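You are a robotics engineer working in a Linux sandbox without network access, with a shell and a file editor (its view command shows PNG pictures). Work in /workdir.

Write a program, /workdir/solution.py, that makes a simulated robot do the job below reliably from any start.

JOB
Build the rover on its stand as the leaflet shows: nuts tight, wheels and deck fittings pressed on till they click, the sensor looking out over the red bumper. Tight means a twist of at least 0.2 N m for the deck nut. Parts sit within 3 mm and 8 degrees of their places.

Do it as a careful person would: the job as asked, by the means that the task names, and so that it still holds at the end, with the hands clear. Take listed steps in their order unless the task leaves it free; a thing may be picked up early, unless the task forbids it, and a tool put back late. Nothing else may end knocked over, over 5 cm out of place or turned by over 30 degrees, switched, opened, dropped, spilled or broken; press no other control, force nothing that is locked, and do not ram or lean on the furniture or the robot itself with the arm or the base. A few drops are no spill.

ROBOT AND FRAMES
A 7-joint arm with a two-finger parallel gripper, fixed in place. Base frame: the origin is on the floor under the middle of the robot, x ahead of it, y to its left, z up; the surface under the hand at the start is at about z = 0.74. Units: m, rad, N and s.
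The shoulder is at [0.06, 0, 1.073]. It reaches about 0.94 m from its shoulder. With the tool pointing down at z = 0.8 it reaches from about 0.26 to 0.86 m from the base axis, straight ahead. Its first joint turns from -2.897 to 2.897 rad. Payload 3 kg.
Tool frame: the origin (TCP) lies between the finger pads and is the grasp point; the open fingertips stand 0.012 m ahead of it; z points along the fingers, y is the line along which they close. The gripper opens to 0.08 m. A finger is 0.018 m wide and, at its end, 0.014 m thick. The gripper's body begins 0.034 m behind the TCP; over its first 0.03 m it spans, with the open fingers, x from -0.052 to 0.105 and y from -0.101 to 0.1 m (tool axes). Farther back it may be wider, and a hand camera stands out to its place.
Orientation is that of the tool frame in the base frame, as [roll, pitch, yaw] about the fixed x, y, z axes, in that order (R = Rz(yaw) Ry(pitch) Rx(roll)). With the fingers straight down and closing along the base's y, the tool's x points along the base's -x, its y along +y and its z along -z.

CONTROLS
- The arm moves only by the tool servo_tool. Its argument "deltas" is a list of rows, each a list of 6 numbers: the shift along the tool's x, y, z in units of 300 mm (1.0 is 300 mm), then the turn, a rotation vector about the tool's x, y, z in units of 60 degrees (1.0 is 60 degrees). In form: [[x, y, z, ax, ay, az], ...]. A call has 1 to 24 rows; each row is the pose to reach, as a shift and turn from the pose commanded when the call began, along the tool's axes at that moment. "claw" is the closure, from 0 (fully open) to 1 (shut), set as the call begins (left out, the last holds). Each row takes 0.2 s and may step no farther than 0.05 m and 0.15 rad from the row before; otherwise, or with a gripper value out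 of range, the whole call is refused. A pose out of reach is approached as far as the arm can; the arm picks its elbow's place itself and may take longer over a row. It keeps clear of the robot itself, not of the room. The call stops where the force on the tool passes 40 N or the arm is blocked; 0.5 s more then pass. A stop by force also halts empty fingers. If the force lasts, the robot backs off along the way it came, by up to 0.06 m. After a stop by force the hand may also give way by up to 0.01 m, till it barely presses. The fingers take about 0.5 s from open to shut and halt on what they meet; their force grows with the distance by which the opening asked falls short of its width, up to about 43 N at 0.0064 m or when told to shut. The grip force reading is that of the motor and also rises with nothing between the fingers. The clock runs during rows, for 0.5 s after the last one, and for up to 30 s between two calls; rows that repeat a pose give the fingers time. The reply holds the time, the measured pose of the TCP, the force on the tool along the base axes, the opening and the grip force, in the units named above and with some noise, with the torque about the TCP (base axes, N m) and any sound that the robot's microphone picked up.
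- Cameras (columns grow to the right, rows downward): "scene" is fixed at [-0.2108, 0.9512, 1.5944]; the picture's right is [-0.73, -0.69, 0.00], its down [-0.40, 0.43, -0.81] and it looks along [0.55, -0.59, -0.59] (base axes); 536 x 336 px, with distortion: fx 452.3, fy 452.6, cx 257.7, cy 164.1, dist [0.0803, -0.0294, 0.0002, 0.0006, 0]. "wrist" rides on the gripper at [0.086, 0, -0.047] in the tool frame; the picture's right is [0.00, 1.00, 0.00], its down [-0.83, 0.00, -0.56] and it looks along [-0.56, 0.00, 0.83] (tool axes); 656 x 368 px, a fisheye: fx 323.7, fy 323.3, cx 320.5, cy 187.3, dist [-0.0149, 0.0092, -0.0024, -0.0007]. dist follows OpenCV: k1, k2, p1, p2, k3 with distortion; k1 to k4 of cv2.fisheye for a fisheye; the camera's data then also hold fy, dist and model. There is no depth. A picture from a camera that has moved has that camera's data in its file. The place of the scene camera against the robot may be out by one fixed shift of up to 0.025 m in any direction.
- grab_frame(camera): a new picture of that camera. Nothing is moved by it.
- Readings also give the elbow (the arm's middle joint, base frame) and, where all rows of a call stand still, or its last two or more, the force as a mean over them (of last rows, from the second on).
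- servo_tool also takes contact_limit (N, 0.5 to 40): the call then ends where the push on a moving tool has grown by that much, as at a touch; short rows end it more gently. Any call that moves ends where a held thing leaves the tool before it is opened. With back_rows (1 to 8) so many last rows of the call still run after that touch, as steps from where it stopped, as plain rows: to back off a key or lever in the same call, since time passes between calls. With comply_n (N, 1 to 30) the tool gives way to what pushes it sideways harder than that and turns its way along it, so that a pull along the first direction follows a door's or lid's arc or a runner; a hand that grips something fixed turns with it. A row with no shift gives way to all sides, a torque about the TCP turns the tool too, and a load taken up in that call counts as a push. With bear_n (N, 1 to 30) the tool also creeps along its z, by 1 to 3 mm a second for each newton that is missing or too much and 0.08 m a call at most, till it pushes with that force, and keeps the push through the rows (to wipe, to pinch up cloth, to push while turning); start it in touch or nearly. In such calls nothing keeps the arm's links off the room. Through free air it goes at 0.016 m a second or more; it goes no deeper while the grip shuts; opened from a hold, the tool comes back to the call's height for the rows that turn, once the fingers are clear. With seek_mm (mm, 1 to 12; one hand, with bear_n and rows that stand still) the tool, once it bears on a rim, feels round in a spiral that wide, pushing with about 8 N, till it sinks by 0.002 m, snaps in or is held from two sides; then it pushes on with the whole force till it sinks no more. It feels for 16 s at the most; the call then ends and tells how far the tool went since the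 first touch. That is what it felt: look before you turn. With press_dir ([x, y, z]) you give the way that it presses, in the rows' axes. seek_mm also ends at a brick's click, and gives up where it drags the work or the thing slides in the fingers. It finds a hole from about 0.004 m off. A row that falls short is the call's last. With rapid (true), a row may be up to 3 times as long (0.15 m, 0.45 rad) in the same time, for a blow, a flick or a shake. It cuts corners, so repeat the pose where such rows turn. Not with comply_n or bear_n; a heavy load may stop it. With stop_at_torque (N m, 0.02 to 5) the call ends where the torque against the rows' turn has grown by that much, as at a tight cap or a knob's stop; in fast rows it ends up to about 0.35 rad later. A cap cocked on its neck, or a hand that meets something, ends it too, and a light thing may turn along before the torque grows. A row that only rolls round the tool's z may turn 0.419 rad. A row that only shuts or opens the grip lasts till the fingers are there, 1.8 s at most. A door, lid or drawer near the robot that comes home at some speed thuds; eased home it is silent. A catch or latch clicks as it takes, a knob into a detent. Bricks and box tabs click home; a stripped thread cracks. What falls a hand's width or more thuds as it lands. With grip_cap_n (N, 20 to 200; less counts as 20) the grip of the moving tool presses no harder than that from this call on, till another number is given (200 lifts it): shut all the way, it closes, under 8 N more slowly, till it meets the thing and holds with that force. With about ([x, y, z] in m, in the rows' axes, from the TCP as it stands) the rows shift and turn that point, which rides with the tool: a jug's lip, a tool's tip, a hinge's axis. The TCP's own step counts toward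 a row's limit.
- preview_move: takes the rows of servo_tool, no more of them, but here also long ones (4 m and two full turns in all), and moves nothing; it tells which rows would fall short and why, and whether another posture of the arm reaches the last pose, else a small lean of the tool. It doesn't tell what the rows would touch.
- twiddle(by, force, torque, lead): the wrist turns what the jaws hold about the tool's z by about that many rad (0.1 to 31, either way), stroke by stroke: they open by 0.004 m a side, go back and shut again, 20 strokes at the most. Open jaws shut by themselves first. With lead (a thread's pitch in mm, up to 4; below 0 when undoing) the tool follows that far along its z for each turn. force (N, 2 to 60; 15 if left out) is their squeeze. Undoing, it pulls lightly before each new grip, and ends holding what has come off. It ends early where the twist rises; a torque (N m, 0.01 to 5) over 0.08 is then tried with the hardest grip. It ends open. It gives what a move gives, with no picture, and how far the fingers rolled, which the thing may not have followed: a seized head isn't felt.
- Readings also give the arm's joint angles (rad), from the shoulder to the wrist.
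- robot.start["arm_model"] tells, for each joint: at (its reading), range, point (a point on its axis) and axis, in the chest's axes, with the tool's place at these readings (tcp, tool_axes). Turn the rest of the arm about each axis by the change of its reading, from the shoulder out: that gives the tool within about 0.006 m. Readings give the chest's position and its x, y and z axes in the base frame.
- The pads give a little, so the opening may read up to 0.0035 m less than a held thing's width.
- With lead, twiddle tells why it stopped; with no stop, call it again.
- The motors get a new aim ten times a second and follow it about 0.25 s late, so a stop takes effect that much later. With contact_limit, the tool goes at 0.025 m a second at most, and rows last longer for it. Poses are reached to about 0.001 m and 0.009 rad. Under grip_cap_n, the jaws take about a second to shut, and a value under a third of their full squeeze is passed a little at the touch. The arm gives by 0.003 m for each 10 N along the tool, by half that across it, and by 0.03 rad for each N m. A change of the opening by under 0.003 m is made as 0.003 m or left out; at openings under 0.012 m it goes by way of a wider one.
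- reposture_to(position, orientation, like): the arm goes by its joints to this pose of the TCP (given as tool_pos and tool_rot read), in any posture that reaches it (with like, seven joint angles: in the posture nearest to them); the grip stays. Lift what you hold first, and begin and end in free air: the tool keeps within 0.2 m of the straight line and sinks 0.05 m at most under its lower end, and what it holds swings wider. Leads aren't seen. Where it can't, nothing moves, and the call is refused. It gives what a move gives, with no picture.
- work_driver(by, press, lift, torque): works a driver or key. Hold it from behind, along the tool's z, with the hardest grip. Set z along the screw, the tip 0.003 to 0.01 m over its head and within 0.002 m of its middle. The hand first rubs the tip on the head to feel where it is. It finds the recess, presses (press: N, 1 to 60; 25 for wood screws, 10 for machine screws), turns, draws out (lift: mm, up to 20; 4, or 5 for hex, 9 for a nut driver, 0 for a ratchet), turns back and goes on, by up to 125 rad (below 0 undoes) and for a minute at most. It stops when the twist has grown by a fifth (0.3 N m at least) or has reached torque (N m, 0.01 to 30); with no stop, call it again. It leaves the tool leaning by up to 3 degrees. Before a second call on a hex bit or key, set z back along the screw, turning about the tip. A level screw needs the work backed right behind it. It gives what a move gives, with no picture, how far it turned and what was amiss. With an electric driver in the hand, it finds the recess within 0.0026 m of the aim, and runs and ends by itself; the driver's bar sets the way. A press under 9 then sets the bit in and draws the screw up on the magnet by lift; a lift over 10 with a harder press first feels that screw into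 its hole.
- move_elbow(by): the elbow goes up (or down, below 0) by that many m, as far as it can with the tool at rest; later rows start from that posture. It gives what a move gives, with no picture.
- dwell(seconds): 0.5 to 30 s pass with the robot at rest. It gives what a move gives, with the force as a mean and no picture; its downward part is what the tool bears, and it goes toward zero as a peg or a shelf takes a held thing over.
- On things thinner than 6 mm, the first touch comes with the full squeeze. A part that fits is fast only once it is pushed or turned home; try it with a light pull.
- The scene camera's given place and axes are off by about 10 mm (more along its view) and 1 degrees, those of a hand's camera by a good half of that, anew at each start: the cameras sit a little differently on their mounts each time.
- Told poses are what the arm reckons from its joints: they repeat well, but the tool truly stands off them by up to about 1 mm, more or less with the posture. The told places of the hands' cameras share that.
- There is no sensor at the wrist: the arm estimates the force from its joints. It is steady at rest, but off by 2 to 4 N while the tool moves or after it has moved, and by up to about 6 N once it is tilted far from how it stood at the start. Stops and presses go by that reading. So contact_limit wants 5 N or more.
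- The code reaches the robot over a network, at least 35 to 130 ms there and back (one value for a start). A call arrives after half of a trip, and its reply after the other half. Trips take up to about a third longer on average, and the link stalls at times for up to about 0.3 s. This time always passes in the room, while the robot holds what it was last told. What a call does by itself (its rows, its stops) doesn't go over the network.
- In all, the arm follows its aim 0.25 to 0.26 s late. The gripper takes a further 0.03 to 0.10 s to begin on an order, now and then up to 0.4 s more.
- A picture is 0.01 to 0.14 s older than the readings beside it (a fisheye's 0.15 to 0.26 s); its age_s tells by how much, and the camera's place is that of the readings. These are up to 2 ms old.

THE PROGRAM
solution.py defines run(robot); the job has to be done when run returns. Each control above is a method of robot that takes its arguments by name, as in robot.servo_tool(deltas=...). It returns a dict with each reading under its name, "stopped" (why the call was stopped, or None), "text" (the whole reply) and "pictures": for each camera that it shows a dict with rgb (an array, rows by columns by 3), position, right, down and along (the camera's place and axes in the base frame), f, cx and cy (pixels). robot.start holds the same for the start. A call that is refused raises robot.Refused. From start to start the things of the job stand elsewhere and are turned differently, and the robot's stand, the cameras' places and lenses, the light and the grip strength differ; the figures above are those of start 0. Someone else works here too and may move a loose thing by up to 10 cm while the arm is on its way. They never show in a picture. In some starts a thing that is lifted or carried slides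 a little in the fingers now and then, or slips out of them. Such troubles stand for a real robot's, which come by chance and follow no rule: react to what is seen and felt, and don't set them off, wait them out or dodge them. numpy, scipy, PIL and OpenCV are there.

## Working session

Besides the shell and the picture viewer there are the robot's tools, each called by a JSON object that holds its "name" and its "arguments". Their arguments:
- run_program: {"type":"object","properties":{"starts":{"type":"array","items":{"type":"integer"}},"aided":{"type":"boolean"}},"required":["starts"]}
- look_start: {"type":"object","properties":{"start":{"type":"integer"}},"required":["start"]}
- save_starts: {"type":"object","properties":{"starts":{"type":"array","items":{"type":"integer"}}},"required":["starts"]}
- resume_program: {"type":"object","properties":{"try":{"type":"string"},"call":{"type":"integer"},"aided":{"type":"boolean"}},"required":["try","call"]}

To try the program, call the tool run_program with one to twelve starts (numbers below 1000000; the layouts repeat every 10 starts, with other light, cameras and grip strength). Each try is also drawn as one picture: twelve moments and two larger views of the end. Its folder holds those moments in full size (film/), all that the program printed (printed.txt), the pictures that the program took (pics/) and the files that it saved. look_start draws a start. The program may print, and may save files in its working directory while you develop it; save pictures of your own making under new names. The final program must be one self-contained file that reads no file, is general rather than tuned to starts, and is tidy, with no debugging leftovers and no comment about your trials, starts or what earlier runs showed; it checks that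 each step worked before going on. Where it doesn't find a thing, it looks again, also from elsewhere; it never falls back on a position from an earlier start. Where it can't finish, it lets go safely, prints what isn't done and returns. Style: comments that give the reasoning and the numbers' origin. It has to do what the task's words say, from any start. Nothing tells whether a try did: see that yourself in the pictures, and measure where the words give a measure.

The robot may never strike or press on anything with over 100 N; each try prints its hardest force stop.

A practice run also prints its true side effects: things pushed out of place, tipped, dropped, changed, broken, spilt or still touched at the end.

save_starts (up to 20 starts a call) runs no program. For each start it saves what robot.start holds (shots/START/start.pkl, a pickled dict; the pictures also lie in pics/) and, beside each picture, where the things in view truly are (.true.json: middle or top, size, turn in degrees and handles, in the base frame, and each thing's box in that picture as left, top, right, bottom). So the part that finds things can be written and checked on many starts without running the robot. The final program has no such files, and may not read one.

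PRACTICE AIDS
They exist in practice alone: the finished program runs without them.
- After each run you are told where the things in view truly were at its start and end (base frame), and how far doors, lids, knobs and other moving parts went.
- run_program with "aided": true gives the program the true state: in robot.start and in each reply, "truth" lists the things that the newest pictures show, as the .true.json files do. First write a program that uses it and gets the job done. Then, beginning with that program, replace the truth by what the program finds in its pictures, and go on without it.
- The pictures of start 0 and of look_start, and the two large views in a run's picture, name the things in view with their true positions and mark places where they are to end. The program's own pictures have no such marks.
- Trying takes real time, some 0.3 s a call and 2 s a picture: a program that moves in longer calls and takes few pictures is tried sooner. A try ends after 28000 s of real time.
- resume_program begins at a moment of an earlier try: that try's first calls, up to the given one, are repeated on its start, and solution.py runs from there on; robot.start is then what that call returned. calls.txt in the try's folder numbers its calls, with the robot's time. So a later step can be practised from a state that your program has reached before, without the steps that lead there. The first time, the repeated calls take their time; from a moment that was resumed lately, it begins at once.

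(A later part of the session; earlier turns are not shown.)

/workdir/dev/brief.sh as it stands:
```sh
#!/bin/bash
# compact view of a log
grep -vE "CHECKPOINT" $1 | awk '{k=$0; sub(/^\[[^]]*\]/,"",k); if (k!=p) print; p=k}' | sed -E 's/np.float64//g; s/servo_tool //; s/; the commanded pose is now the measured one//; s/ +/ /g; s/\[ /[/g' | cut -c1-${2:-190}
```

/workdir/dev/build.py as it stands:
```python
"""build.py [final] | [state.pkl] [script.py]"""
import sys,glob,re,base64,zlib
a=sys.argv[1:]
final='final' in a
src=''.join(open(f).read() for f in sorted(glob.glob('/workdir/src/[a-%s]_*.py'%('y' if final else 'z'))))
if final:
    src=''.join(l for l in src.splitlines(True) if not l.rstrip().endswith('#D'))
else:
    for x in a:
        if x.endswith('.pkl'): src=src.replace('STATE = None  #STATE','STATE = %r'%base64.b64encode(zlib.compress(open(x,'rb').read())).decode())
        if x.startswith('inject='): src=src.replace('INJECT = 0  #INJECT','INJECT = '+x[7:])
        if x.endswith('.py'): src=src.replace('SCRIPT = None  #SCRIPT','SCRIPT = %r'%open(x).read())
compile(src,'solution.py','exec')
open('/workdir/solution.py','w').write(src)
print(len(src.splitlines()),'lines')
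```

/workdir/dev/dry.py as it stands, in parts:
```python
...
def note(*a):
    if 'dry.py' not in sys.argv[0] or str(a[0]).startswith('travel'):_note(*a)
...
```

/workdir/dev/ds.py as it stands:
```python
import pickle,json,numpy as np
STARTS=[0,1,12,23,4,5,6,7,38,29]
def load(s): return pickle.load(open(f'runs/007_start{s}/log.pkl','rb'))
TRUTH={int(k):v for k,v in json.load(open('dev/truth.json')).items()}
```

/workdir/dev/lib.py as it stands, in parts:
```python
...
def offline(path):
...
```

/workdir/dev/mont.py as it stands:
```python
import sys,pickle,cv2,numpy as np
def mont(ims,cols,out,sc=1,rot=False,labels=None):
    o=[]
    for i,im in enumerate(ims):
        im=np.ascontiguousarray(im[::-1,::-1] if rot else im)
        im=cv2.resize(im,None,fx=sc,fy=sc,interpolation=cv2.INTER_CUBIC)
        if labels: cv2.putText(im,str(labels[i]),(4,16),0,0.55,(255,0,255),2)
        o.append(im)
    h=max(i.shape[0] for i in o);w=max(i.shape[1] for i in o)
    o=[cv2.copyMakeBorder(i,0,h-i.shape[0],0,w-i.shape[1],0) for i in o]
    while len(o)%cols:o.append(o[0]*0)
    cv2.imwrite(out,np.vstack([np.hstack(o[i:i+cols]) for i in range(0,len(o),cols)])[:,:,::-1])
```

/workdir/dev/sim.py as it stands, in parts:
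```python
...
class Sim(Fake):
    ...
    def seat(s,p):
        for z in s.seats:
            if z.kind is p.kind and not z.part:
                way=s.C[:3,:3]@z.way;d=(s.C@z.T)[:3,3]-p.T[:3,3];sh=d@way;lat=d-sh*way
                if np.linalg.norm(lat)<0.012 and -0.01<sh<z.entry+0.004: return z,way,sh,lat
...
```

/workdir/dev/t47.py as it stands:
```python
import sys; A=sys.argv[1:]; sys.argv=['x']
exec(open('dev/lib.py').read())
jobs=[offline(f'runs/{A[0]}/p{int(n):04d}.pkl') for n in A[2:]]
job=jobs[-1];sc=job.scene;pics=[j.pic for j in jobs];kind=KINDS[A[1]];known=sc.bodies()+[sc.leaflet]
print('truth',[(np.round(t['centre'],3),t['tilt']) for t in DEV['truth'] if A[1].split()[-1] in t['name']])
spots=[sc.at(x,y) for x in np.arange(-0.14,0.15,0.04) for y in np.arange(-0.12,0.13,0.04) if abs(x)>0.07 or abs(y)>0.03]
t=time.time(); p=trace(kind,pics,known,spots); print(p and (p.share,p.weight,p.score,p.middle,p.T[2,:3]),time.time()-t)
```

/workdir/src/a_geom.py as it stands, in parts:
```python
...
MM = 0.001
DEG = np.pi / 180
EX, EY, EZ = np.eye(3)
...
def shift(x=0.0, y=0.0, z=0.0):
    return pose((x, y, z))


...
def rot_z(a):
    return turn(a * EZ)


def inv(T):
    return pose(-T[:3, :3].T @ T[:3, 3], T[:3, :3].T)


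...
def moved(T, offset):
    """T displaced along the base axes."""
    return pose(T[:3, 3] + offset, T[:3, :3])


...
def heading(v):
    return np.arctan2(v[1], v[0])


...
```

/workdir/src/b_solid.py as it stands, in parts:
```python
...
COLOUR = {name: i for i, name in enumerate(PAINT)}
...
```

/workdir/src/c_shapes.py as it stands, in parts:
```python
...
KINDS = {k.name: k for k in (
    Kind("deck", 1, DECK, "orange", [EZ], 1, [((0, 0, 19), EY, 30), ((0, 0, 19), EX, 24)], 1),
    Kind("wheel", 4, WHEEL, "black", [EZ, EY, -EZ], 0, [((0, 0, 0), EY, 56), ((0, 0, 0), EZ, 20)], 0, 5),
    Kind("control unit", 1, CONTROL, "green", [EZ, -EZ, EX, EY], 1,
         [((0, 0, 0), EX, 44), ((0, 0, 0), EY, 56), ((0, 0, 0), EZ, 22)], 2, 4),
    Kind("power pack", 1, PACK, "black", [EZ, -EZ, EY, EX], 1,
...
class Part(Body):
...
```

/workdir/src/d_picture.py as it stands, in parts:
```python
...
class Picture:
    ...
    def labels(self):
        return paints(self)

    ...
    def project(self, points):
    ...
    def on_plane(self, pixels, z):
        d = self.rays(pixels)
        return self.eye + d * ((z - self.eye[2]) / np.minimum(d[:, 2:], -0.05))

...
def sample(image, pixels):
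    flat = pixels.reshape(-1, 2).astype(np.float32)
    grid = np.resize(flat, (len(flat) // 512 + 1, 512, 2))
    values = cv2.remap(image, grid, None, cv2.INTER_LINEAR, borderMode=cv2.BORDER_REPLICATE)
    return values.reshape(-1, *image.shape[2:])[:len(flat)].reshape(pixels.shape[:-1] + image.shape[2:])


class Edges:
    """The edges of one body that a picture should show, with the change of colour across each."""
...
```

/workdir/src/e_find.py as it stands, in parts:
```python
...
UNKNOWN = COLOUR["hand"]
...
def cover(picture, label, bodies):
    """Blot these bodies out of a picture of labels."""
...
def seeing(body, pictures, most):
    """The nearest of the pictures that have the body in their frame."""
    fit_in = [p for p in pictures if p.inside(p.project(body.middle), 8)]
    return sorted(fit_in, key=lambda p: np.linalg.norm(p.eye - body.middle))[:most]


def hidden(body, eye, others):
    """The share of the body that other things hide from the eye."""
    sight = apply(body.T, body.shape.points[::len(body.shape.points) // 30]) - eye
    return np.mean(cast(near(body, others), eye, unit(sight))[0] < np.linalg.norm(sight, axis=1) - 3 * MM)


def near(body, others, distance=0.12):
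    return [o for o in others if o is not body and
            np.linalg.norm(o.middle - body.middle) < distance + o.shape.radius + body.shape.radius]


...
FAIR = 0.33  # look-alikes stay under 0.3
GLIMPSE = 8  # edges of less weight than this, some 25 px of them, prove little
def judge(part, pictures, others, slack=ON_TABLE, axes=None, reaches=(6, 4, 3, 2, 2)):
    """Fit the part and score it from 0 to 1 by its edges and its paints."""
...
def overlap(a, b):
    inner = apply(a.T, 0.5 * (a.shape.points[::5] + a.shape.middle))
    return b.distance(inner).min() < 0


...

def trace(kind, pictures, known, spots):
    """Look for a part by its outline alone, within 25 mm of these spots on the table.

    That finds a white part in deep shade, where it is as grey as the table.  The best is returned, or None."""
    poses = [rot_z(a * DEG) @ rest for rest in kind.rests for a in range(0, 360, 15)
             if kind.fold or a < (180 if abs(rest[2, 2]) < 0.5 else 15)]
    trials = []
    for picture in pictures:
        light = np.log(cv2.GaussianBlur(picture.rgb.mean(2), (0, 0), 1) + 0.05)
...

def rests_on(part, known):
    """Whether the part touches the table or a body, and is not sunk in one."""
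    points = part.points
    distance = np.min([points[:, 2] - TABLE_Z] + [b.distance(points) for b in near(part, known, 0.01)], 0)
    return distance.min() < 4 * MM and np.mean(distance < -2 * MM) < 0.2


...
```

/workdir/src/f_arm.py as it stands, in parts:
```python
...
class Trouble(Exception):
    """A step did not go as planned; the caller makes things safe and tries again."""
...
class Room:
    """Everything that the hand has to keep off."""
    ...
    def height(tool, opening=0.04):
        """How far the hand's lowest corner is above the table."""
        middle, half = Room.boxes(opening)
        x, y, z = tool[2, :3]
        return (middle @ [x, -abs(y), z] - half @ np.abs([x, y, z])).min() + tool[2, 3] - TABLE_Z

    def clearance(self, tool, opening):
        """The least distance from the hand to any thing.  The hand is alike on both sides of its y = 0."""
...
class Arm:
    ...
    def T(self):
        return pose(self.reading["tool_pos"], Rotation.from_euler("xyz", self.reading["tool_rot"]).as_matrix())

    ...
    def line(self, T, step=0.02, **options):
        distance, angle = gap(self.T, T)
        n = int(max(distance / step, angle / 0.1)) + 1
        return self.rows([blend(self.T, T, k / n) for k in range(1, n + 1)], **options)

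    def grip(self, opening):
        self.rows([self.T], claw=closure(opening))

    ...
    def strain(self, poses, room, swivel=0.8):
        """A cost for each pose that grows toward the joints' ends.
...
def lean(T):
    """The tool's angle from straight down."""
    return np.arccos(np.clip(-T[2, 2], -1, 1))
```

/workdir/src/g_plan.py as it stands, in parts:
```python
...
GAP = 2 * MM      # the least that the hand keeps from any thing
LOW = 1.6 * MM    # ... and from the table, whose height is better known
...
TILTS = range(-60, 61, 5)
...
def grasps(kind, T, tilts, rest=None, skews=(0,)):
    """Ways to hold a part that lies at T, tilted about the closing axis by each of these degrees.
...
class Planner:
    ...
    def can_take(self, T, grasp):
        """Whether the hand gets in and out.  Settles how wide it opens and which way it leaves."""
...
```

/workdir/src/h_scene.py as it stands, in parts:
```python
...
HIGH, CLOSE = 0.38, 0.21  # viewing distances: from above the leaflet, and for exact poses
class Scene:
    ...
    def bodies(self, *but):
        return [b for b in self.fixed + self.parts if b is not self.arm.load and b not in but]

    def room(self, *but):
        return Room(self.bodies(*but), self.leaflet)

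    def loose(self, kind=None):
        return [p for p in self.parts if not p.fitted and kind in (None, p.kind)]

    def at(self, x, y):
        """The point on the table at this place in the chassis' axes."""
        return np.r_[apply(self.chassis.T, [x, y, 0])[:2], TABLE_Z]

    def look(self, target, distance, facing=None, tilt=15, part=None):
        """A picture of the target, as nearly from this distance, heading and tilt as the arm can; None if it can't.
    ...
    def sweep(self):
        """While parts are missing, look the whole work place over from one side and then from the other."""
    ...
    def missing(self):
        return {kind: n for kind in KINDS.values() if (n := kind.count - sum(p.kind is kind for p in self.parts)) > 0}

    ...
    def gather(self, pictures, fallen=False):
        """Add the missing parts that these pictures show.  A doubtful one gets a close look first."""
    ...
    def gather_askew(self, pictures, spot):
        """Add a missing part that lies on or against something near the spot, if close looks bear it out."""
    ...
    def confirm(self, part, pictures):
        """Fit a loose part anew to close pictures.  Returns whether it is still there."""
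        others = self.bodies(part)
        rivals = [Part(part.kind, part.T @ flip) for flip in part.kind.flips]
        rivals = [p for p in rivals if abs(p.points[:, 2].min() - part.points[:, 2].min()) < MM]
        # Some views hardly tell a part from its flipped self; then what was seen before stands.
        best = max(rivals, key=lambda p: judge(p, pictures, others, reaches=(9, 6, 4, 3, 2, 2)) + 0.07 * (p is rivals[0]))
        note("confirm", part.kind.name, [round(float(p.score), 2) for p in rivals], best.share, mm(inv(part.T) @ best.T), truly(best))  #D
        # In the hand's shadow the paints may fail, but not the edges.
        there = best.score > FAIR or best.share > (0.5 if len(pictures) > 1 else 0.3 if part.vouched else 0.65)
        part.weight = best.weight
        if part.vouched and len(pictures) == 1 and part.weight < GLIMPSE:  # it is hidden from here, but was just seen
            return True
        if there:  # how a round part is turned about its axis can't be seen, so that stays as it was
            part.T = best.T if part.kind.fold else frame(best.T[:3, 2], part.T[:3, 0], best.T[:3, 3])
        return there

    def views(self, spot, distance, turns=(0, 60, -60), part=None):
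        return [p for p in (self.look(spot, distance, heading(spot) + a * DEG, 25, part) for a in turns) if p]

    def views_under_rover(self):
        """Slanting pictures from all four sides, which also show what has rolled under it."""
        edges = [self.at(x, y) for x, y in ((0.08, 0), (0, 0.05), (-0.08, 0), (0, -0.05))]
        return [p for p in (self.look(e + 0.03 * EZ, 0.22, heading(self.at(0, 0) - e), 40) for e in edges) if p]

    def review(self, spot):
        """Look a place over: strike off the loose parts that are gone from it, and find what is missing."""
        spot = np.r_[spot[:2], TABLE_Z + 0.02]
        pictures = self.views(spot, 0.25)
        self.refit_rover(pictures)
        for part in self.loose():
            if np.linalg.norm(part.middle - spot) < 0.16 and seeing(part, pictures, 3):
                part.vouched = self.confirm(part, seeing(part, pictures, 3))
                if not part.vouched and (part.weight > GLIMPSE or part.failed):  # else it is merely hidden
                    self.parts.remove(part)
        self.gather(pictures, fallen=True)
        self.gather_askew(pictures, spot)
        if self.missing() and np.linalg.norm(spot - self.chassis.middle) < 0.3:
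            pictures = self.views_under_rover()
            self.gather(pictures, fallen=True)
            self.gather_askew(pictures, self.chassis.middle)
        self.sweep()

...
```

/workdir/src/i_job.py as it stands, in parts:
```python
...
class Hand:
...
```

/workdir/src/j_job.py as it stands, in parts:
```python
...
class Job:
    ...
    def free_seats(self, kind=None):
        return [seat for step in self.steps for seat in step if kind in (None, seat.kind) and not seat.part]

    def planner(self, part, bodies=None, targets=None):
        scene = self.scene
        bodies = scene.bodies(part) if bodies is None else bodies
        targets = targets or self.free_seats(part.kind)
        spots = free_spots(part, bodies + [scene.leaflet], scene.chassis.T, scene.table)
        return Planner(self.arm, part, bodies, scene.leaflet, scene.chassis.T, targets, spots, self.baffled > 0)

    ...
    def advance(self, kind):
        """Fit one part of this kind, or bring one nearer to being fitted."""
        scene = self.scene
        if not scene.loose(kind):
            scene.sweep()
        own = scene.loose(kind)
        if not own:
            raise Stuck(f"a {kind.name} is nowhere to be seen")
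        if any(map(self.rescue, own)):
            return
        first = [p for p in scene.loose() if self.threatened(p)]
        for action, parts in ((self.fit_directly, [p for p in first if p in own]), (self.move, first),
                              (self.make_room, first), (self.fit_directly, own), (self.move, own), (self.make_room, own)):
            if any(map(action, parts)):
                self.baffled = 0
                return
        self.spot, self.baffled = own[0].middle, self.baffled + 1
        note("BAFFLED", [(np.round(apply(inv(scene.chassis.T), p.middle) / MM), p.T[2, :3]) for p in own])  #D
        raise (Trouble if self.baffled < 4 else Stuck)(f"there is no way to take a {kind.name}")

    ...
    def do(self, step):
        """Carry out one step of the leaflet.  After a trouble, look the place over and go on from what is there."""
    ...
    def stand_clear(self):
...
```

```bash
kill -- -$(cat /tmp/bash_jobs.1000/e97fbc9e45c4/pid); cd /workdir; export OMP_NUM_THREADS=1; python3 - <<'EOF'
s=open('src/e_find.py').read()
i=s.index('def trace('); j=s.index('def rests_on(')
new='''def slide_outline(picture, slope, part):
    """Slide the part's outline up to 25 mm over the slopes of brightness: the best score, and the part there."""
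    edges = Edges(picture, part, [])
    if not len(edges.points):
        return 0, part
    reach = 0.025 * picture.focal[0] / np.linalg.norm(part.middle - picture.eye)
    shifts = np.stack(np.meshgrid(*[np.arange(-reach, reach, 2)] * 2), -1).reshape(-1, 1, 2)
    pixels, normal, weight = (a[::len(a) // 40 + 1] for a in (edges.pixels(), edges.normal, edges.weight))
    gx, gy = sample(slope, pixels + shifts).transpose(2, 0, 1)
    # An edge counts in full from 4 % of the brightness a pixel on; one that runs across it counts against it.
    merit = np.abs(gx * normal[:, 0] + gy * normal[:, 1]) - np.abs(gx * normal[:, 1] - gy * normal[:, 0])
    score = np.clip(merit / 0.04, -1, 1) @ weight / (weight.sum() + 2)
    middle = picture.on_plane(picture.project(part.middle) + shifts[score.argmax()], part.middle[2])[0]
    return score.max(), Part(part.kind, moved(part.T, middle - part.middle))


def trace(kind, pictures, known, spots):
    """Look round these spots on the table for a part by its outline alone.  The best is returned, or None.

    That finds a white part in deep shade, where it is as grey as the table."""
    lies = [rot_z(a * DEG) @ rest for rest in kind.rests
            for a in range(0, 360 if kind.fold else 180 if abs(rest[2, 2]) < 0.5 else 1, 20)]
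    trials = []
    for picture in pictures:
        light = np.log(cv2.GaussianBlur(picture.rgb.mean(2), (0, 0), 1) + 0.05)
        slope = np.dstack(np.gradient(light)[::-1])
        slope[cover(picture, picture.labels.copy(), known) == UNKNOWN] = 0
        for spot in spots:
            parts = [Part(kind, shift(*spot[:2]) @ T) for T in lies]
            if seeing(parts[0], [picture], 1) and hidden(parts[0], picture.eye, known) < 1:
                trials += [slide_outline(picture, slope, part) for part in parts]
    parts = [part for _, part in sorted(trials, key=lambda t: -t[0])[:20]]
    for part in parts:
        judge(part, pictures, known)
    note("trace", [(round(float(t[0]), 2), round(float(t[1].share), 2), round(t[1].weight)) for t in sorted(trials, key=lambda t: -t[0])[:20:2]])  #D
    parts = [p for p in parts if p.weight > 2 * GLIMPSE and not any(overlap(p, o) for o in near(p, known, 0))]
    return max(parts, key=lambda p: p.share, default=None)


'''
open('src/e_find.py','w').write(s[:i]+new+s[j:])
EOF
timeout 100 python3 dev/t47.py 018_start123 spacer 277 279 281 284;  timeout 100 python3 dev/t47.py 018_start123 spacer 277 279 284; timeout 300 python3 dev/t47.py 018_start123 sensor 277 279 281 284
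```

```text
truth [(array([0.467, 0.744, 0.751]), 0)]
[284 t0 c8] trace [(0.8, 0.7, 48), (0.61, 0.19, 34), (0.59, 0.28, 15), (0.56, 0.3, 22), (0.55, 0.25, 22), (0.54, 0.22, 20), (0.54, 0.22, 38), (0.54, 0.09, 31), (0.53, 0.37, 17), (0.52, 0.25, 14)]
(np.float64(0.7037758960441287), np.float64(48.078771162176146), np.float64(0.0), array([0.495, 0.566, 0.752]), array([-0., -0.,  1.])) 7.794011116027832
truth [(array([0.467, 0.744, 0.751]), 0)]
[284 t0 c6] trace [(0.66, 0.05, 24), (0.59, 0.01, 6), (0.53, 0.33, 17), (0.51, 0.11, 31), (0.51, 0.06, 7), (0.49, 0.2, 23), (0.46, 0.01, 27), (0.46, 0.18, 7), (0.43, 0.11, 15), (0.43, 0.11, 13)]
(np.float64(0.3319601652876426), np.float64(16.739759055078462), np.float64(0.0), array([0.283, 0.489, 0.748]), array([-0.,  1.,  0.])) 5.6155760288238525
truth []
[284 t0 c89] trace [(0.53, 0.1, 166), (0.48, 0.06, 259), (0.45, 0.07, 187), (0.44, 0.1, 178), (0.44, 0.18, 151), (0.43, 0.06, 243), (0.43, 0.07, 193), (0.43, 0.06, 188), (0.42, 0.17, 167), (0.42, 0.16, 154)]
(np.float64(0.18167826704709777), np.float64(150.73415192505442), np.float64(0.0), array([0.483, 0.602, 0.763]), array([-0., -0.,  1.])) 88.10068392753601
```

```bash
cd /workdir; export OMP_NUM_THREADS=1; python3 - <<'EOF'
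s=open('src/h_scene.py').read()
i=s.index('    def views_under_rover('); j=s.index('    def review(')
new='''    def look_under_rover(self):
        """Slanting pictures from all four sides show what has rolled under the rover's edge, into its shade."""
        edges = [self.at(x, y) for x, y in ((0.08, 0), (0, 0.05), (-0.08, 0), (0, -0.05))]
        pictures = [p for p in (self.look(e + 0.03 * EZ, 0.22, heading(self.at(0, 0) - e), 40) for e in edges) if p]
        self.gather(pictures, fallen=True)
        self.gather_askew(pictures, self.chassis.middle)
        spots = [self.at(x, y) for x in np.arange(-0.14, 0.15, 0.04) for y in np.arange(-0.12, 0.13, 0.04)]
        for kind in self.missing():
            part = trace(kind, pictures, self.bodies(), spots) if kind.key == COLOUR["white"] else None
            if part and part.share > 0.4:  # chance outlines stay under that
                part.vouched = self.confirm(part, self.views(part.middle, CLOSE, (0, 75, -75), part) + pictures)
                self.parts += [part] * part.vouched

'''
s=s[:i]+new+s[j:]
s=s.replace('''            pictures = self.views_under_rover()
            self.gather(pictures, fallen=True)
            self.gather_askew(pictures, self.chassis.middle)
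''','''            self.look_under_rover()
''')
s=s.replace('''        there = best.score > FAIR or best.share > (0.5 if len(pictures) > 1 else 0.3 if part.vouched else 0.65)
''','''        there = bool(best.score > FAIR or best.share > (0.5 if len(pictures) > 1 else 0.3 if part.vouched else 0.65))
''')
open('src/h_scene.py','w').write(s)
s=open('src/j_job.py').read()
s=s.replace('''        if not scene.loose(kind):
            scene.sweep()
''','''        if not scene.loose(kind):
            scene.review(scene.chassis.middle)
''')
open('src/j_job.py','w').write(s)
EOF
cat dev/s.py; ls runs/017_start123/s*.pkl | xargs -n1 basename | tr '\n' ' '; sed -n 255,265p runs/017_start123/calls.txt | cut -c1-200
```

```text
spot = job.empty_hand(); scene.review(spot); job.do(job.steps[2])
s0027.pkl s0034.pkl s0055.pkl s0068.pkl s0078.pkl s0106.pkl s0115.pkl s0143.pkl s0156.pkl s0168.pkl s0182.pkl s0185.pkl s0197.pkl s0204.pkl s0226.pkl s0238.pkl s0251.pkl s0260.pkl s0293.pkl s0306.pkl s0307.pkl s0320.pkl s0327.pkl s0342.pkl s0364.pkl s0391.pkl s0400.pkl s0419.pkl s0466.pkl s0481.pkl s0493.pkl s0496.pkl s0511.pkl s0524.pkl s0538.pkl s0553.pkl s0562.pkl s0579.pkl s0598.pkl s0605.pkl s0612.pkl s0619.pkl s0626.pkl 255 599.1 s servo_tool
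256 600.6 s servo_tool
257 606.5 s servo_tool
258 607.6 s servo_tool
259 608.6 s servo_tool
260 609.6 s dwell
261 610.4 s servo_tool
262 611.6 s servo_tool
263 613.0 s servo_tool
264 617.9 s servo_tool
265 618.7 s grab_frame
```

```bash
cd /workdir; python3 dev/build.py runs/017_start123/s0260.pkl dev/s.py; grep CHECKPOINT runs/016_start11*/log.txt | grep -E "nut" | cut -c1-100
```

```text
2368 lines
runs/016_start111/log.txt:[195 t418 c102] == CHECKPOINT 195 nut
runs/016_start111/log.txt:[227 t660 c111] == CHECKPOINT 227 nut
runs/016_start111/log.txt:[239 t685 c116] == CHECKPOINT 239 nut
runs/016_start111/log.txt:[266 t892 c122] == CHECKPOINT 266 nut
runs/016_start112/log.txt:[181 t550 c79] == CHECKPOINT 181 nut
runs/016_start112/log.txt:[193 t573 c82] == CHECKPOINT 193 nut
runs/016_start112/log.txt:[196 t579 c85] == CHECKPOINT 196 nut
runs/016_start112/log.txt:[221 t778 c90] == CHECKPOINT 221 nut
runs/016_start114/log.txt:[213 t638 c93] == CHECKPOINT 213 nut
runs/016_start114/log.txt:[238 t833 c98] == CHECKPOINT 238 nut
runs/016_start116/log.txt:[235 t665 c138] == CHECKPOINT 235 nut
runs/016_start116/log.txt:[266 t965 c141] == CHECKPOINT 266 nut
runs/016_start118/log.txt:[220 t639 c128] == CHECKPOINT 220 nut
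runs/016_start118/log.txt:[246 t831 c131] == CHECKPOINT 246 nut
```

{"name": "resume_program", "arguments": {"try": "017_start123", "call": 260, "aided": true}}

```text
start 123: the program ran to its end; ended at 1038 s after 125 calls; force stops 0; side effects: none; picture: runs/019_start123/film.png
truly, at the start (base frame, m): power pack middle [0.401, 0.656, 0.749], turned 73.0 degrees; drive motor middle [0.305, 0.609, 0.751], turned 45.0 degrees; drive motor middle [0.218, 0.603, 0.751], turned -149.0 degrees; drive motor middle [0.33, 0.545, 0.751], turned 42.0 degrees; drive motor middle [0.276, 0.699, 0.751], turned -154.0 degrees; rover deck middle [0.473, 0.332, 0.75], turned -139.0 degrees; spacer middle [0.467, 0.744, 0.751], turned 75.0 degrees; rover wheel middle [0.119, 0.714, 0.773], turned 69.0 degrees; rover wheel middle [0.657, 0.264, 0.773], turned 52.0 degrees; rover wheel middle [0.154, 0.808, 0.773], turned 69.0 degrees; rover wheel middle [0.718, 0.343, 0.773], turned 52.0 degrees; deck nut middle [0.67, 0.476, 0.747], turned -112.0 degrees; beacon light middle [0.214, 0.529, 0.748], turned -124.0 degrees; deck nut middle [0.261, 0.482, 0.747], turned -157.0 degrees; beacon light middle [0.55, 0.219, 0.748], turned 172.0 degrees; control unit middle [0.683, 0.174, 0.751], turned 50.0 degrees
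truly, at the end (base frame, m): power pack middle [0.406, 0.52, 0.803], turned 135.0 degrees; drive motor middle [0.467, 0.513, 0.805], turned -135.0 degrees; drive motor middle [0.412, 0.458, 0.805], turned 46.0 degrees; drive motor middle [0.399, 0.581, 0.805], turned -135.0 degrees; drive motor middle [0.344, 0.526, 0.805], turned 45.0 degrees; rover deck middle [0.473, 0.332, 0.75], turned -139.0 degrees; spacer middle [0.369, 0.482, 0.805], turned 6.0 degrees; spacer middle [0.495, 0.566, 0.751], turned -41.0 degrees; rover wheel middle [0.119, 0.714, 0.773], turned 69.0 degrees; rover wheel middle [0.657, 0.264, 0.773], turned 52.0 degrees; rover wheel middle [0.154, 0.808, 0.773], turned 69.0 degrees; rover wheel middle [0.718, 0.343, 0.773], turned 52.0 degrees; deck nut middle [0.67, 0.476, 0.747], turned -112.0 degrees; beacon light middle [0.214, 0.529, 0.748], turned -124.0 degrees; deck nut middle [0.261, 0.482, 0.747], turned -157.0 degrees; beacon light middle [0.55, 0.219, 0.748], turned 172.0 degrees
Trying again, because there is no way to take a spacer.
Trying again, because there is no way to take a spacer.
Trying again, because there is no way to take a spacer.
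Traceback (most recent call last):
  File "solution.py", line 2342, in run
    exec(SCRIPT, {**globals(), "job": job, "arm": job.arm, "scene": job.scene})
    ~~~~^^^^^^^^^^^^^^^^^^^^^^^^^^^^^^^^^^^^^^^^^^^^^^^^^^^^^^^^^^^^^^^^^^^^^^^
  File "<string>", line 1, in <module>
  File "solution.py", line 2171, in do
    self.advance(step[0].kind)
    ~~~~~~~~~~~~^^^^^^^^^^^^^^
  File "solution.py", line 2145, in advance
    raise (Trouble if self.baffled < 4 else Stuck)(f"there is no way to take a {kind.name}")
<run_path>.Stuck: there is no way to take a spacer
```

```bash
cd /workdir; dev/brief.sh runs/019_start123/log.txt | grep -vE "gather|close spacer" | head -70
```

```text
[269 t626 c2] rover 0.7036 1134.3968 [0.31 0.04 0. ] [0. -0. -0.19] truth power pack off [-0.8 -0.4 6.8] yaw 135.0 tilt 0
[269 t626 c2] confirm sensor [0.7] 0.9287 [-0.03 0.1 -0.06] [0.39 -0.01 -0.03] truth drive motor off [76.8 -43.2 -53.7] yaw -135.0 tilt 90
[269 t626 c2] confirm spacer [0.61] 0.8628 [-0.05 0.13 0.02] [-0. 0. 0.68] truth spacer off [0.2 -0.1 0.6] yaw 75.0 tilt 0
[275 t657 c27] askew spacer ((0.10582791121761982), (0.144500477151698), array([0.5783, 0.6539, 0.7473]))
[290 t716 c56] askew spacer ((0.1567287070555371), (0.23973394946509027), array([0.2512, 0.5161, 0.7512]))
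[297 t735 c60] askew close 0.0583 0.1532 [252.61 515.01 755.29] [102.54 -77.06 112.8 ] truth deck nut off [-8.4 33. 8.4] yaw -157.0 tilt 0
[297 t735 c71] trace [(0.84, 0.75, 48), (0.63, 0.13, 22), (0.62, 0.19, 34), (0.59, 0.17, 22), (0.58, 0.22, 25), (0.57, 0.01, 20), (0.55, 0.29, 28), (0.55, 0.26, 21), (0.53, 0.29, 23), (0.51,
[304 t766 c73] confirm spacer [0.01] 0.7402 [0.31 0.05 0.14] [-0.01 0. 1.71] truth spacer off [-0.1 0.3 0.8] yaw -41.0 tilt 0
[304 t766 c81] MOVE spacer [0.4672 0.7439 0.7516] cost 2.7228 to [0.2133 0.6241 0.7515] [0. 0. 1.]
[306 t780 c82] confirm spacer [0.47] 0.7067 [0.27 0.22 0.04] [0.01 0. 1.15] truth spacer off [0.5 0.1 0.6] yaw 75.0 tilt 0
[308 t785 c82] gripped spacer 0.0142 0.0148 [0.81 -0.19 -0.4 ] [0.08 0.02 -0.05] [0.1 -2.1 0.4] lean 25.0059
[312 t795 c83] deltas=7 contact_limit=7 F [1.1, -0.3, 0.8] M [-0.05, 0.01, 0.16] w 0.0142 ['stopped in row 6: TOUCH']
[312 t795 c83] put spacer [-0.65 0.34 -0.06] [0.29 0.04 -0.23]
[316 t799 c85] FIT spacer [0.2134 0.6241 0.7515] cost 0.75
[318 t804 c86] confirm spacer [0.72] 0.9075 [-1.62 -0.1 0.05] [0.01 0.01 14.94] truth spacer off [-0.2 -0. 0.6] yaw 80.0 tilt 0
[320 t809 c86] gripped spacer 0.0139 0.0148 [-0.44 0.28 0.17] [0.21 -0.28 -0.01] [-0.7 -0.8 0.8] lean 0.0109
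[323 t815 c87] in hand spacer 0.802 0.802 0.285 0.0139 truth spacer off [-0.8 -0.8 -1. ] yaw 7.0 tilt 0
[323 t815 c87] rover 0.5819 372.2545 [-0.01 0.02 -0. ] [0. 0. -0.04] truth power pack off [-0.8 -0.4 6.8] yaw 135.0 tilt 0
[325 t822 c87] deltas=20 contact_limit=10 F [0.4, -0.8, 0.3] M [0.12, -0.14, 0.21] w 0.0139 ['stopped in row 20: TOUCH']
[325 t822 c87] short -0.3145 [-0.73 -0.66 0. ] [-0.03 -0.01 0.2 ]
[328 t824 c87] seated spacer 0.7087 37.1108 [-0.12 -0.58 -0.1 ] [-0.25 -0.15 0. ] truth spacer off [-0.3 0.4 0.5] yaw 6.0 tilt 0
[329 t826 c94] BAFFLED [(array([-96., 31., -43.]), array([-0.0001, -0.0002, 1. ]))]
[329 t826 c94] TROUBLE there is no way to take a spacer
[336 t844 c95] rover 0.6976 1070.8014 [0.15 0.15 -0. ] [0. -0. -0.17] truth power pack off [-0.8 -0.6 6.8] yaw 135.0 tilt 0
[336 t844 c96] confirm sensor [0.74] 0.9044 [0.07 -0.07 0.07] [-0.14 -0. -0. ] truth drive motor off [76.9 -42.2 -53.7] yaw -135.0 tilt 90
[336 t844 c96] confirm spacer [0.0] 0.892 [0.28 -0.2 -0. ] [0. 0. 0.] truth drive motor off [28.2 53.1 -53.2] yaw -135.0 tilt 90
[336 t844 c108] BAFFLED [(array([-97., 31., -43.]), array([-0.0001, -0.0002, 1. ]))]
[336 t844 c108] TROUBLE there is no way to take a spacer
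[343 t870 c109] rover 0.693 1074.5373 [-0.09 -0.03 0. ] [0. 0. -0.01] truth power pack off [-0.8 -0.5 6.8] yaw 135.0 tilt 0
[343 t870 c109] confirm sensor [0.75] 0.9125 [0.02 -0.02 0.02] [-0.27 -0. 0.03] truth drive motor off [76.9 -42.2 -53.7] yaw -135.0 tilt 90
[343 t870 c110] confirm spacer [0.0] 0.7258 [-0.1 -0.05 0. ] [-0. 0. 0.] truth drive motor off [28.1 53.1 -53.2] yaw -135.0 tilt 90
[343 t870 c121] BAFFLED [(array([-96., 31., -43.]), array([-0.0001, -0.0002, 1. ]))]
[343 t870 c121] TROUBLE there is no way to take a spacer
[350 t895 c122] rover 0.7058 1090.3945 [-0.04 0.05 0. ] [0. 0. 0.01] truth power pack off [-0.7 -0.5 6.8] yaw 135.0 tilt 0
[350 t895 c123] confirm sensor [0.74] 0.8962 [0.03 0.23 0.18] [0.52 -0.01 -0.05] truth drive motor off [77.1 -42.3 -53.8] yaw -135.0 tilt 90
[350 t895 c123] confirm spacer [0.0] 0.3581 [-0.41 0.14 0. ] [0. 0. -0.] truth drive motor off [27.7 53.2 -53.2] yaw -135.0 tilt 90
[356 t922 c145] askew spacer ((0.09530324658152758), (0.13410103457613973), array([0.5986, 0.629 , 0.746 ]))
[371 t984 c177] askew spacer ((0.20062135235558923), (0.3010986855216613), array([0.2508, 0.5165, 0.751 ]))
[378 t1005 c182] askew close 0.0656 0.1592 [251.15 514.51 755.04] [-64.57 -53.89 14.48] truth deck nut off [-9.8 32.6 8.1] yaw -157.0 tilt 0
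[378 t1005 c193] trace [(0.84, 0.75, 47), (0.66, 0.15, 22), (0.63, 0.36, 18), (0.62, 0.07, 19), (0.6, 0.16, 22), (0.56, 0.26, 15), (0.55, 0.15, 10), (0.54, 0.15, 31), (0.53, 0.25, 20), (0.52
[385 t1038 c195] confirm spacer [0.01] 0.7096 [0.18 0.31 0.22] [0.01 0. -2.64] truth spacer off [-0.3 0.4 0.9] yaw -41.0 tilt 0
[385 t1038 c205] BAFFLED [(array([-96., 31., -43.]), array([-0. , 0.0001, 1. ]))]
[385 t1038 c205] Traceback (most recent call last):
 File "solution.py", line 2342, in run
 exec(SCRIPT, {**globals(), "job": job, "arm": job.arm, "scene": job.scene})
 ~~~~^^^^^^^^^^^^^^^^^^^^^^^^^^^^^^^^^^^^^^^^^^^^^^^^^^^^^^^^^^^^^^^^^^^^^^^
 File "<string>", line 1, in <module>
 File "solution.py", line 2171, in do
 self.advance(step[0].kind)
 ~~~~~~~~~~~~^^^^^^^^^^^^^^
 File "solution.py", line 2145, in advance
 raise (Trouble if self.baffled < 4 else Stuck)(f"there is no way to take a {kind.name}")
<run_path>.Stuck: there is no way to take a spacer

[385 t1038 c205] end; pictures 48
```

```bash
cd /workdir; export OMP_NUM_THREADS=1; cat dev/t40.py; cat dev/mc.py; ls runs/019_start123/s*.pkl
```

```text
import sys; FN,KN=sys.argv[1:3]; sys.argv=['x']
exec(open('dev/lib.py').read())
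job=offline(FN);sc=job.scene
for b in sc.parts: print(b.kind.name, b.fitted, np.round(apply(inv(sc.chassis.T),b.middle)*1000), np.round((inv(sc.chassis.T)@b.T)[:3,2],3))
print(sc.chassis.T, sc.fixed[1].T)
part=sc.loose(KINDS[KN])[0]
pl=job.planner(part)
for seat,G in pl.goals[:1]+pl.goals[-1:]:
    for g in grasps(part.kind,G,(0,))[::3]:
        tool=G@g.hold
        print(round(lean(tool)/DEG,1), pl.strain([tool]), pl.entry(tool,g.width+RELEASE)/MM, pl.seating(g) is not None)
import sys; SEED,DUR=int(sys.argv[1]),float(sys.argv[2]); sys.argv=['x']
exec(open('dev/dry.py').read())
def stage(n,i):
    job=make(n);sc=job.scene
    for step in job.steps[:i]:
        for z,p in zip(step,sc.loose(step[0].kind)): p.T=sc.chassis.T@z.T;p.fitted=True;z.part=p
    return job
if DUR:
  rng=np.random.default_rng(SEED);t0=time.time();out=[]
  while time.time()-t0<DUR:
    n=int(rng.integers(10));i=int(rng.choice([0,1,1,1,1,2,2,4,4,5,5,5,5,6,7,7,7,8,8]))
    job=stage(n,i);sc=job.scene;kind=job.steps[i][0].kind;part=sc.loose(kind)[0];C=sc.chassis.T
    for _ in range(200):
        r=int(rng.integers(len(kind.fallen)+len(kind.laid)));rest=(kind.rests)[min(r,len(kind.rests)-1)]
        x,y,a=rng.uniform(-.18,.2),rng.uniform(-.17,.17),rng.uniform(0,360)
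        T=pose([*apply(C,[x,y,0])[:2],0])@rot_z(heading(C[:,0])+a*DEG)@rest
        P=apply(T,part.shape.points)
        if min(b.distance(P).min() for b in sc.bodies(part)+[sc.leaflet])>0.001 and not (abs(x)<0.08 and abs(y)<0.04):break
    part.T=T;t=time.time()
    e=job.planner(part).effort(T)
    e2=e if e<np.inf else job.planner(part,[b for b in sc.bodies(part) if b not in sc.loose()]).effort(T)
    out.append((n,i,kind.name,r,x,y,a,e,e2,T,time.time()-t))
    if len(out)%20==0: pickle.dump(out,open(f'v/mc{SEED}.pkl','wb'))
  pickle.dump(out,open(f'v/mc{SEED}.pkl','wb'))
runs/019_start123/s0316.pkl
runs/019_start123/s0329.pkl
runs/019_start123/s0330.pkl
runs/019_start123/s0337.pkl
runs/019_start123/s0344.pkl
```

```bash
cd /workdir; export OMP_NUM_THREADS=1; cat > dev/t48.py <<'EOF'
import sys; FN,KN=sys.argv[1:3]; sys.argv=['x']
exec(open('dev/lib.py').read())
job=offline(FN);sc=job.scene; job.baffled=1
part=sc.loose(KINDS[KN])[0]; pl=job.planner(part); T=part.T
rest=part.kind.rests[0]
G=grasps(part.kind,T,TILTS,rest); print(len(G))
import copy
for aside in (0,4,6,8):
    n=0;res=[]
    H=[]
    for g in G:
        for s in (1,-1):
            h=copy.copy(g); h.hold=g.hold@shift(x=s*aside*MM)
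            tool=T@h.hold
            if Room.height(tool,h.width+0.016)<LOW-0.1*MM: continue
            if pl.room.clearance(tool,h.width+7*MM)>=GAP: H.append(h)
    st=pl.strain([T@h.hold for h in H]) if H else []
    ok=[h for h,s in zip(H,st) if s<np.inf]
    ok2=[h for h in ok if pl.can_take(T,h)]
    print(aside,len(H),len(ok),len(ok2),[(round(lean(T@h.hold)/DEG),round(heading((inv(sc.chassis.T)@T@h.hold)[:,2])/DEG)) for h in ok2[:8]], min([lean(T@h.hold)/DEG for h in H],default=None))
EOF
timeout 500 python3 dev/t48.py runs/019_start123/s0337.pkl spacer
```

```text
1824
0 200 0 0 [] 25.0000010741266
4 122 0 0 [] 25.0000010741266
6 87 0 0 [] 25.0000010741266
8 66 0 0 [] 25.000000414579596
```

```bash
cd /workdir; cat > dev/s2.py <<'EOF'
todo = {"wheel": ["press", "rescue"], "control unit": ["rescue"], "beacon": ["press", "rescue"], "sensor": ["press"]}
mode = {}
orig_rows, orig_install = Arm.rows, Hand.install
def install(self, seat, goal):
    q = todo.get(seat.kind.name)
    mode["m"] = q.pop(0) if q else None
    note("## MODE", mode["m"])
    return orig_install(self, seat, goal)
def rows(self, poses, **o):
    names = [f.name for f in traceback.extract_stack()]
    if mode.get("m") and "install" in names and "press" not in names and "finish" not in names:
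        if o.get("contact_limit") == 10:
            r = orig_rows(self, poses[:-4], **o)
            if mode["m"] == "rescue":
                mode["m"] = None
                self.grip(self.opening + 7 * MM)
                self.line(self.T @ shift(z=-0.04))
                raise Trouble("test slip")
            return r
        if o.get("contact_limit", 0) >= 18 or "bear_n" in o:
            return False
    return orig_rows(self, poses, **o)
Arm.rows, Hand.install = rows, install
for step in job.steps:
    job.do(step)
job.stand_clear()
print("left:", [seat.kind.name for seat in job.free_seats()])
EOF
python3 dev/build.py runs/016_start114/s0238.pkl dev/s2.py
```

```text
2368 lines
```

{"name": "resume_program", "arguments": {"try": "016_start114", "call": 238, "aided": true}}

```text
start 114: the program ran to its end; ended at 1610 s after 356 calls; force stops 0; side effects: none; picture: runs/020_start114/film.png
truly, at the start (base frame, m): power pack middle [0.277, 0.768, 0.749], turned -45.0 degrees; drive motor middle [0.365, 0.562, 0.751], turned 66.0 degrees; drive motor middle [0.172, 0.579, 0.751], turned -160.0 degrees; drive motor middle [0.283, 0.382, 0.751], turned 20.0 degrees; drive motor middle [0.257, 0.525, 0.751], turned -110.0 degrees; rover deck middle [0.546, 0.367, 0.75], turned -44.0 degrees; spacer middle [0.307, 0.457, 0.751], turned -35.0 degrees; spacer middle [0.244, 0.628, 0.751], turned -83.0 degrees; rover wheel middle [0.036, 0.666, 0.773], turned 18.0 degrees; rover wheel middle [0.649, 0.274, 0.773], turned 40.0 degrees; rover wheel middle [0.131, 0.697, 0.773], turned 18.0 degrees; rover wheel middle [0.726, 0.339, 0.773], turned 40.0 degrees; deck nut middle [0.216, 0.417, 0.747], turned -79.0 degrees; beacon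 light middle [0.525, 0.11, 0.748], turned -18.0 degrees; deck nut middle [0.483, 0.169, 0.747], turned -129.0 degrees; beacon light middle [0.581, 0.105, 0.748], turned -115.0 degrees
truly, at the end (base frame, m): rover deck middle [0.399, 0.44, 0.826], turned -44.0 degrees; rover wheel middle [0.4, 0.537, 0.805], turned 51.0 degrees; rover wheel middle [0.495, 0.445, 0.805], turned -139.0 degrees; rover wheel middle [0.319, 0.452, 0.805], turned 51.0 degrees; rover wheel middle [0.414, 0.362, 0.805], turned -135.0 degrees; deck nut middle [0.443, 0.486, 0.827], turned -120.0 degrees; beacon light middle [0.37, 0.354, 0.832], turned 138.0 degrees; deck nut middle [0.371, 0.411, 0.827], turned -112.0 degrees; beacon light middle [0.315, 0.407, 0.832], turned -101.0 degrees; control unit middle [0.408, 0.449, 0.831], turned 136.0 degrees; distance sensor middle [0.341, 0.38, 0.843], turned -43.0 degrees; rover chassis middle [0.407, 0.449, 0.812], turned -44.0 degrees; leaflet middle [0.558, 0.735, 0.873], turned -53.0 degrees; wheel cradle middle [0.689, 0.307, 0.745], turned -50.0 degrees
Trying again, because the wheel does not sit on its seat.
Trying again, because test slip.
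Trying again, because test slip.
Trying again, because the beacon did not find its seat.
Trying again, because test slip.
Trying again, because the sensor did not find its seat.
left: []
```

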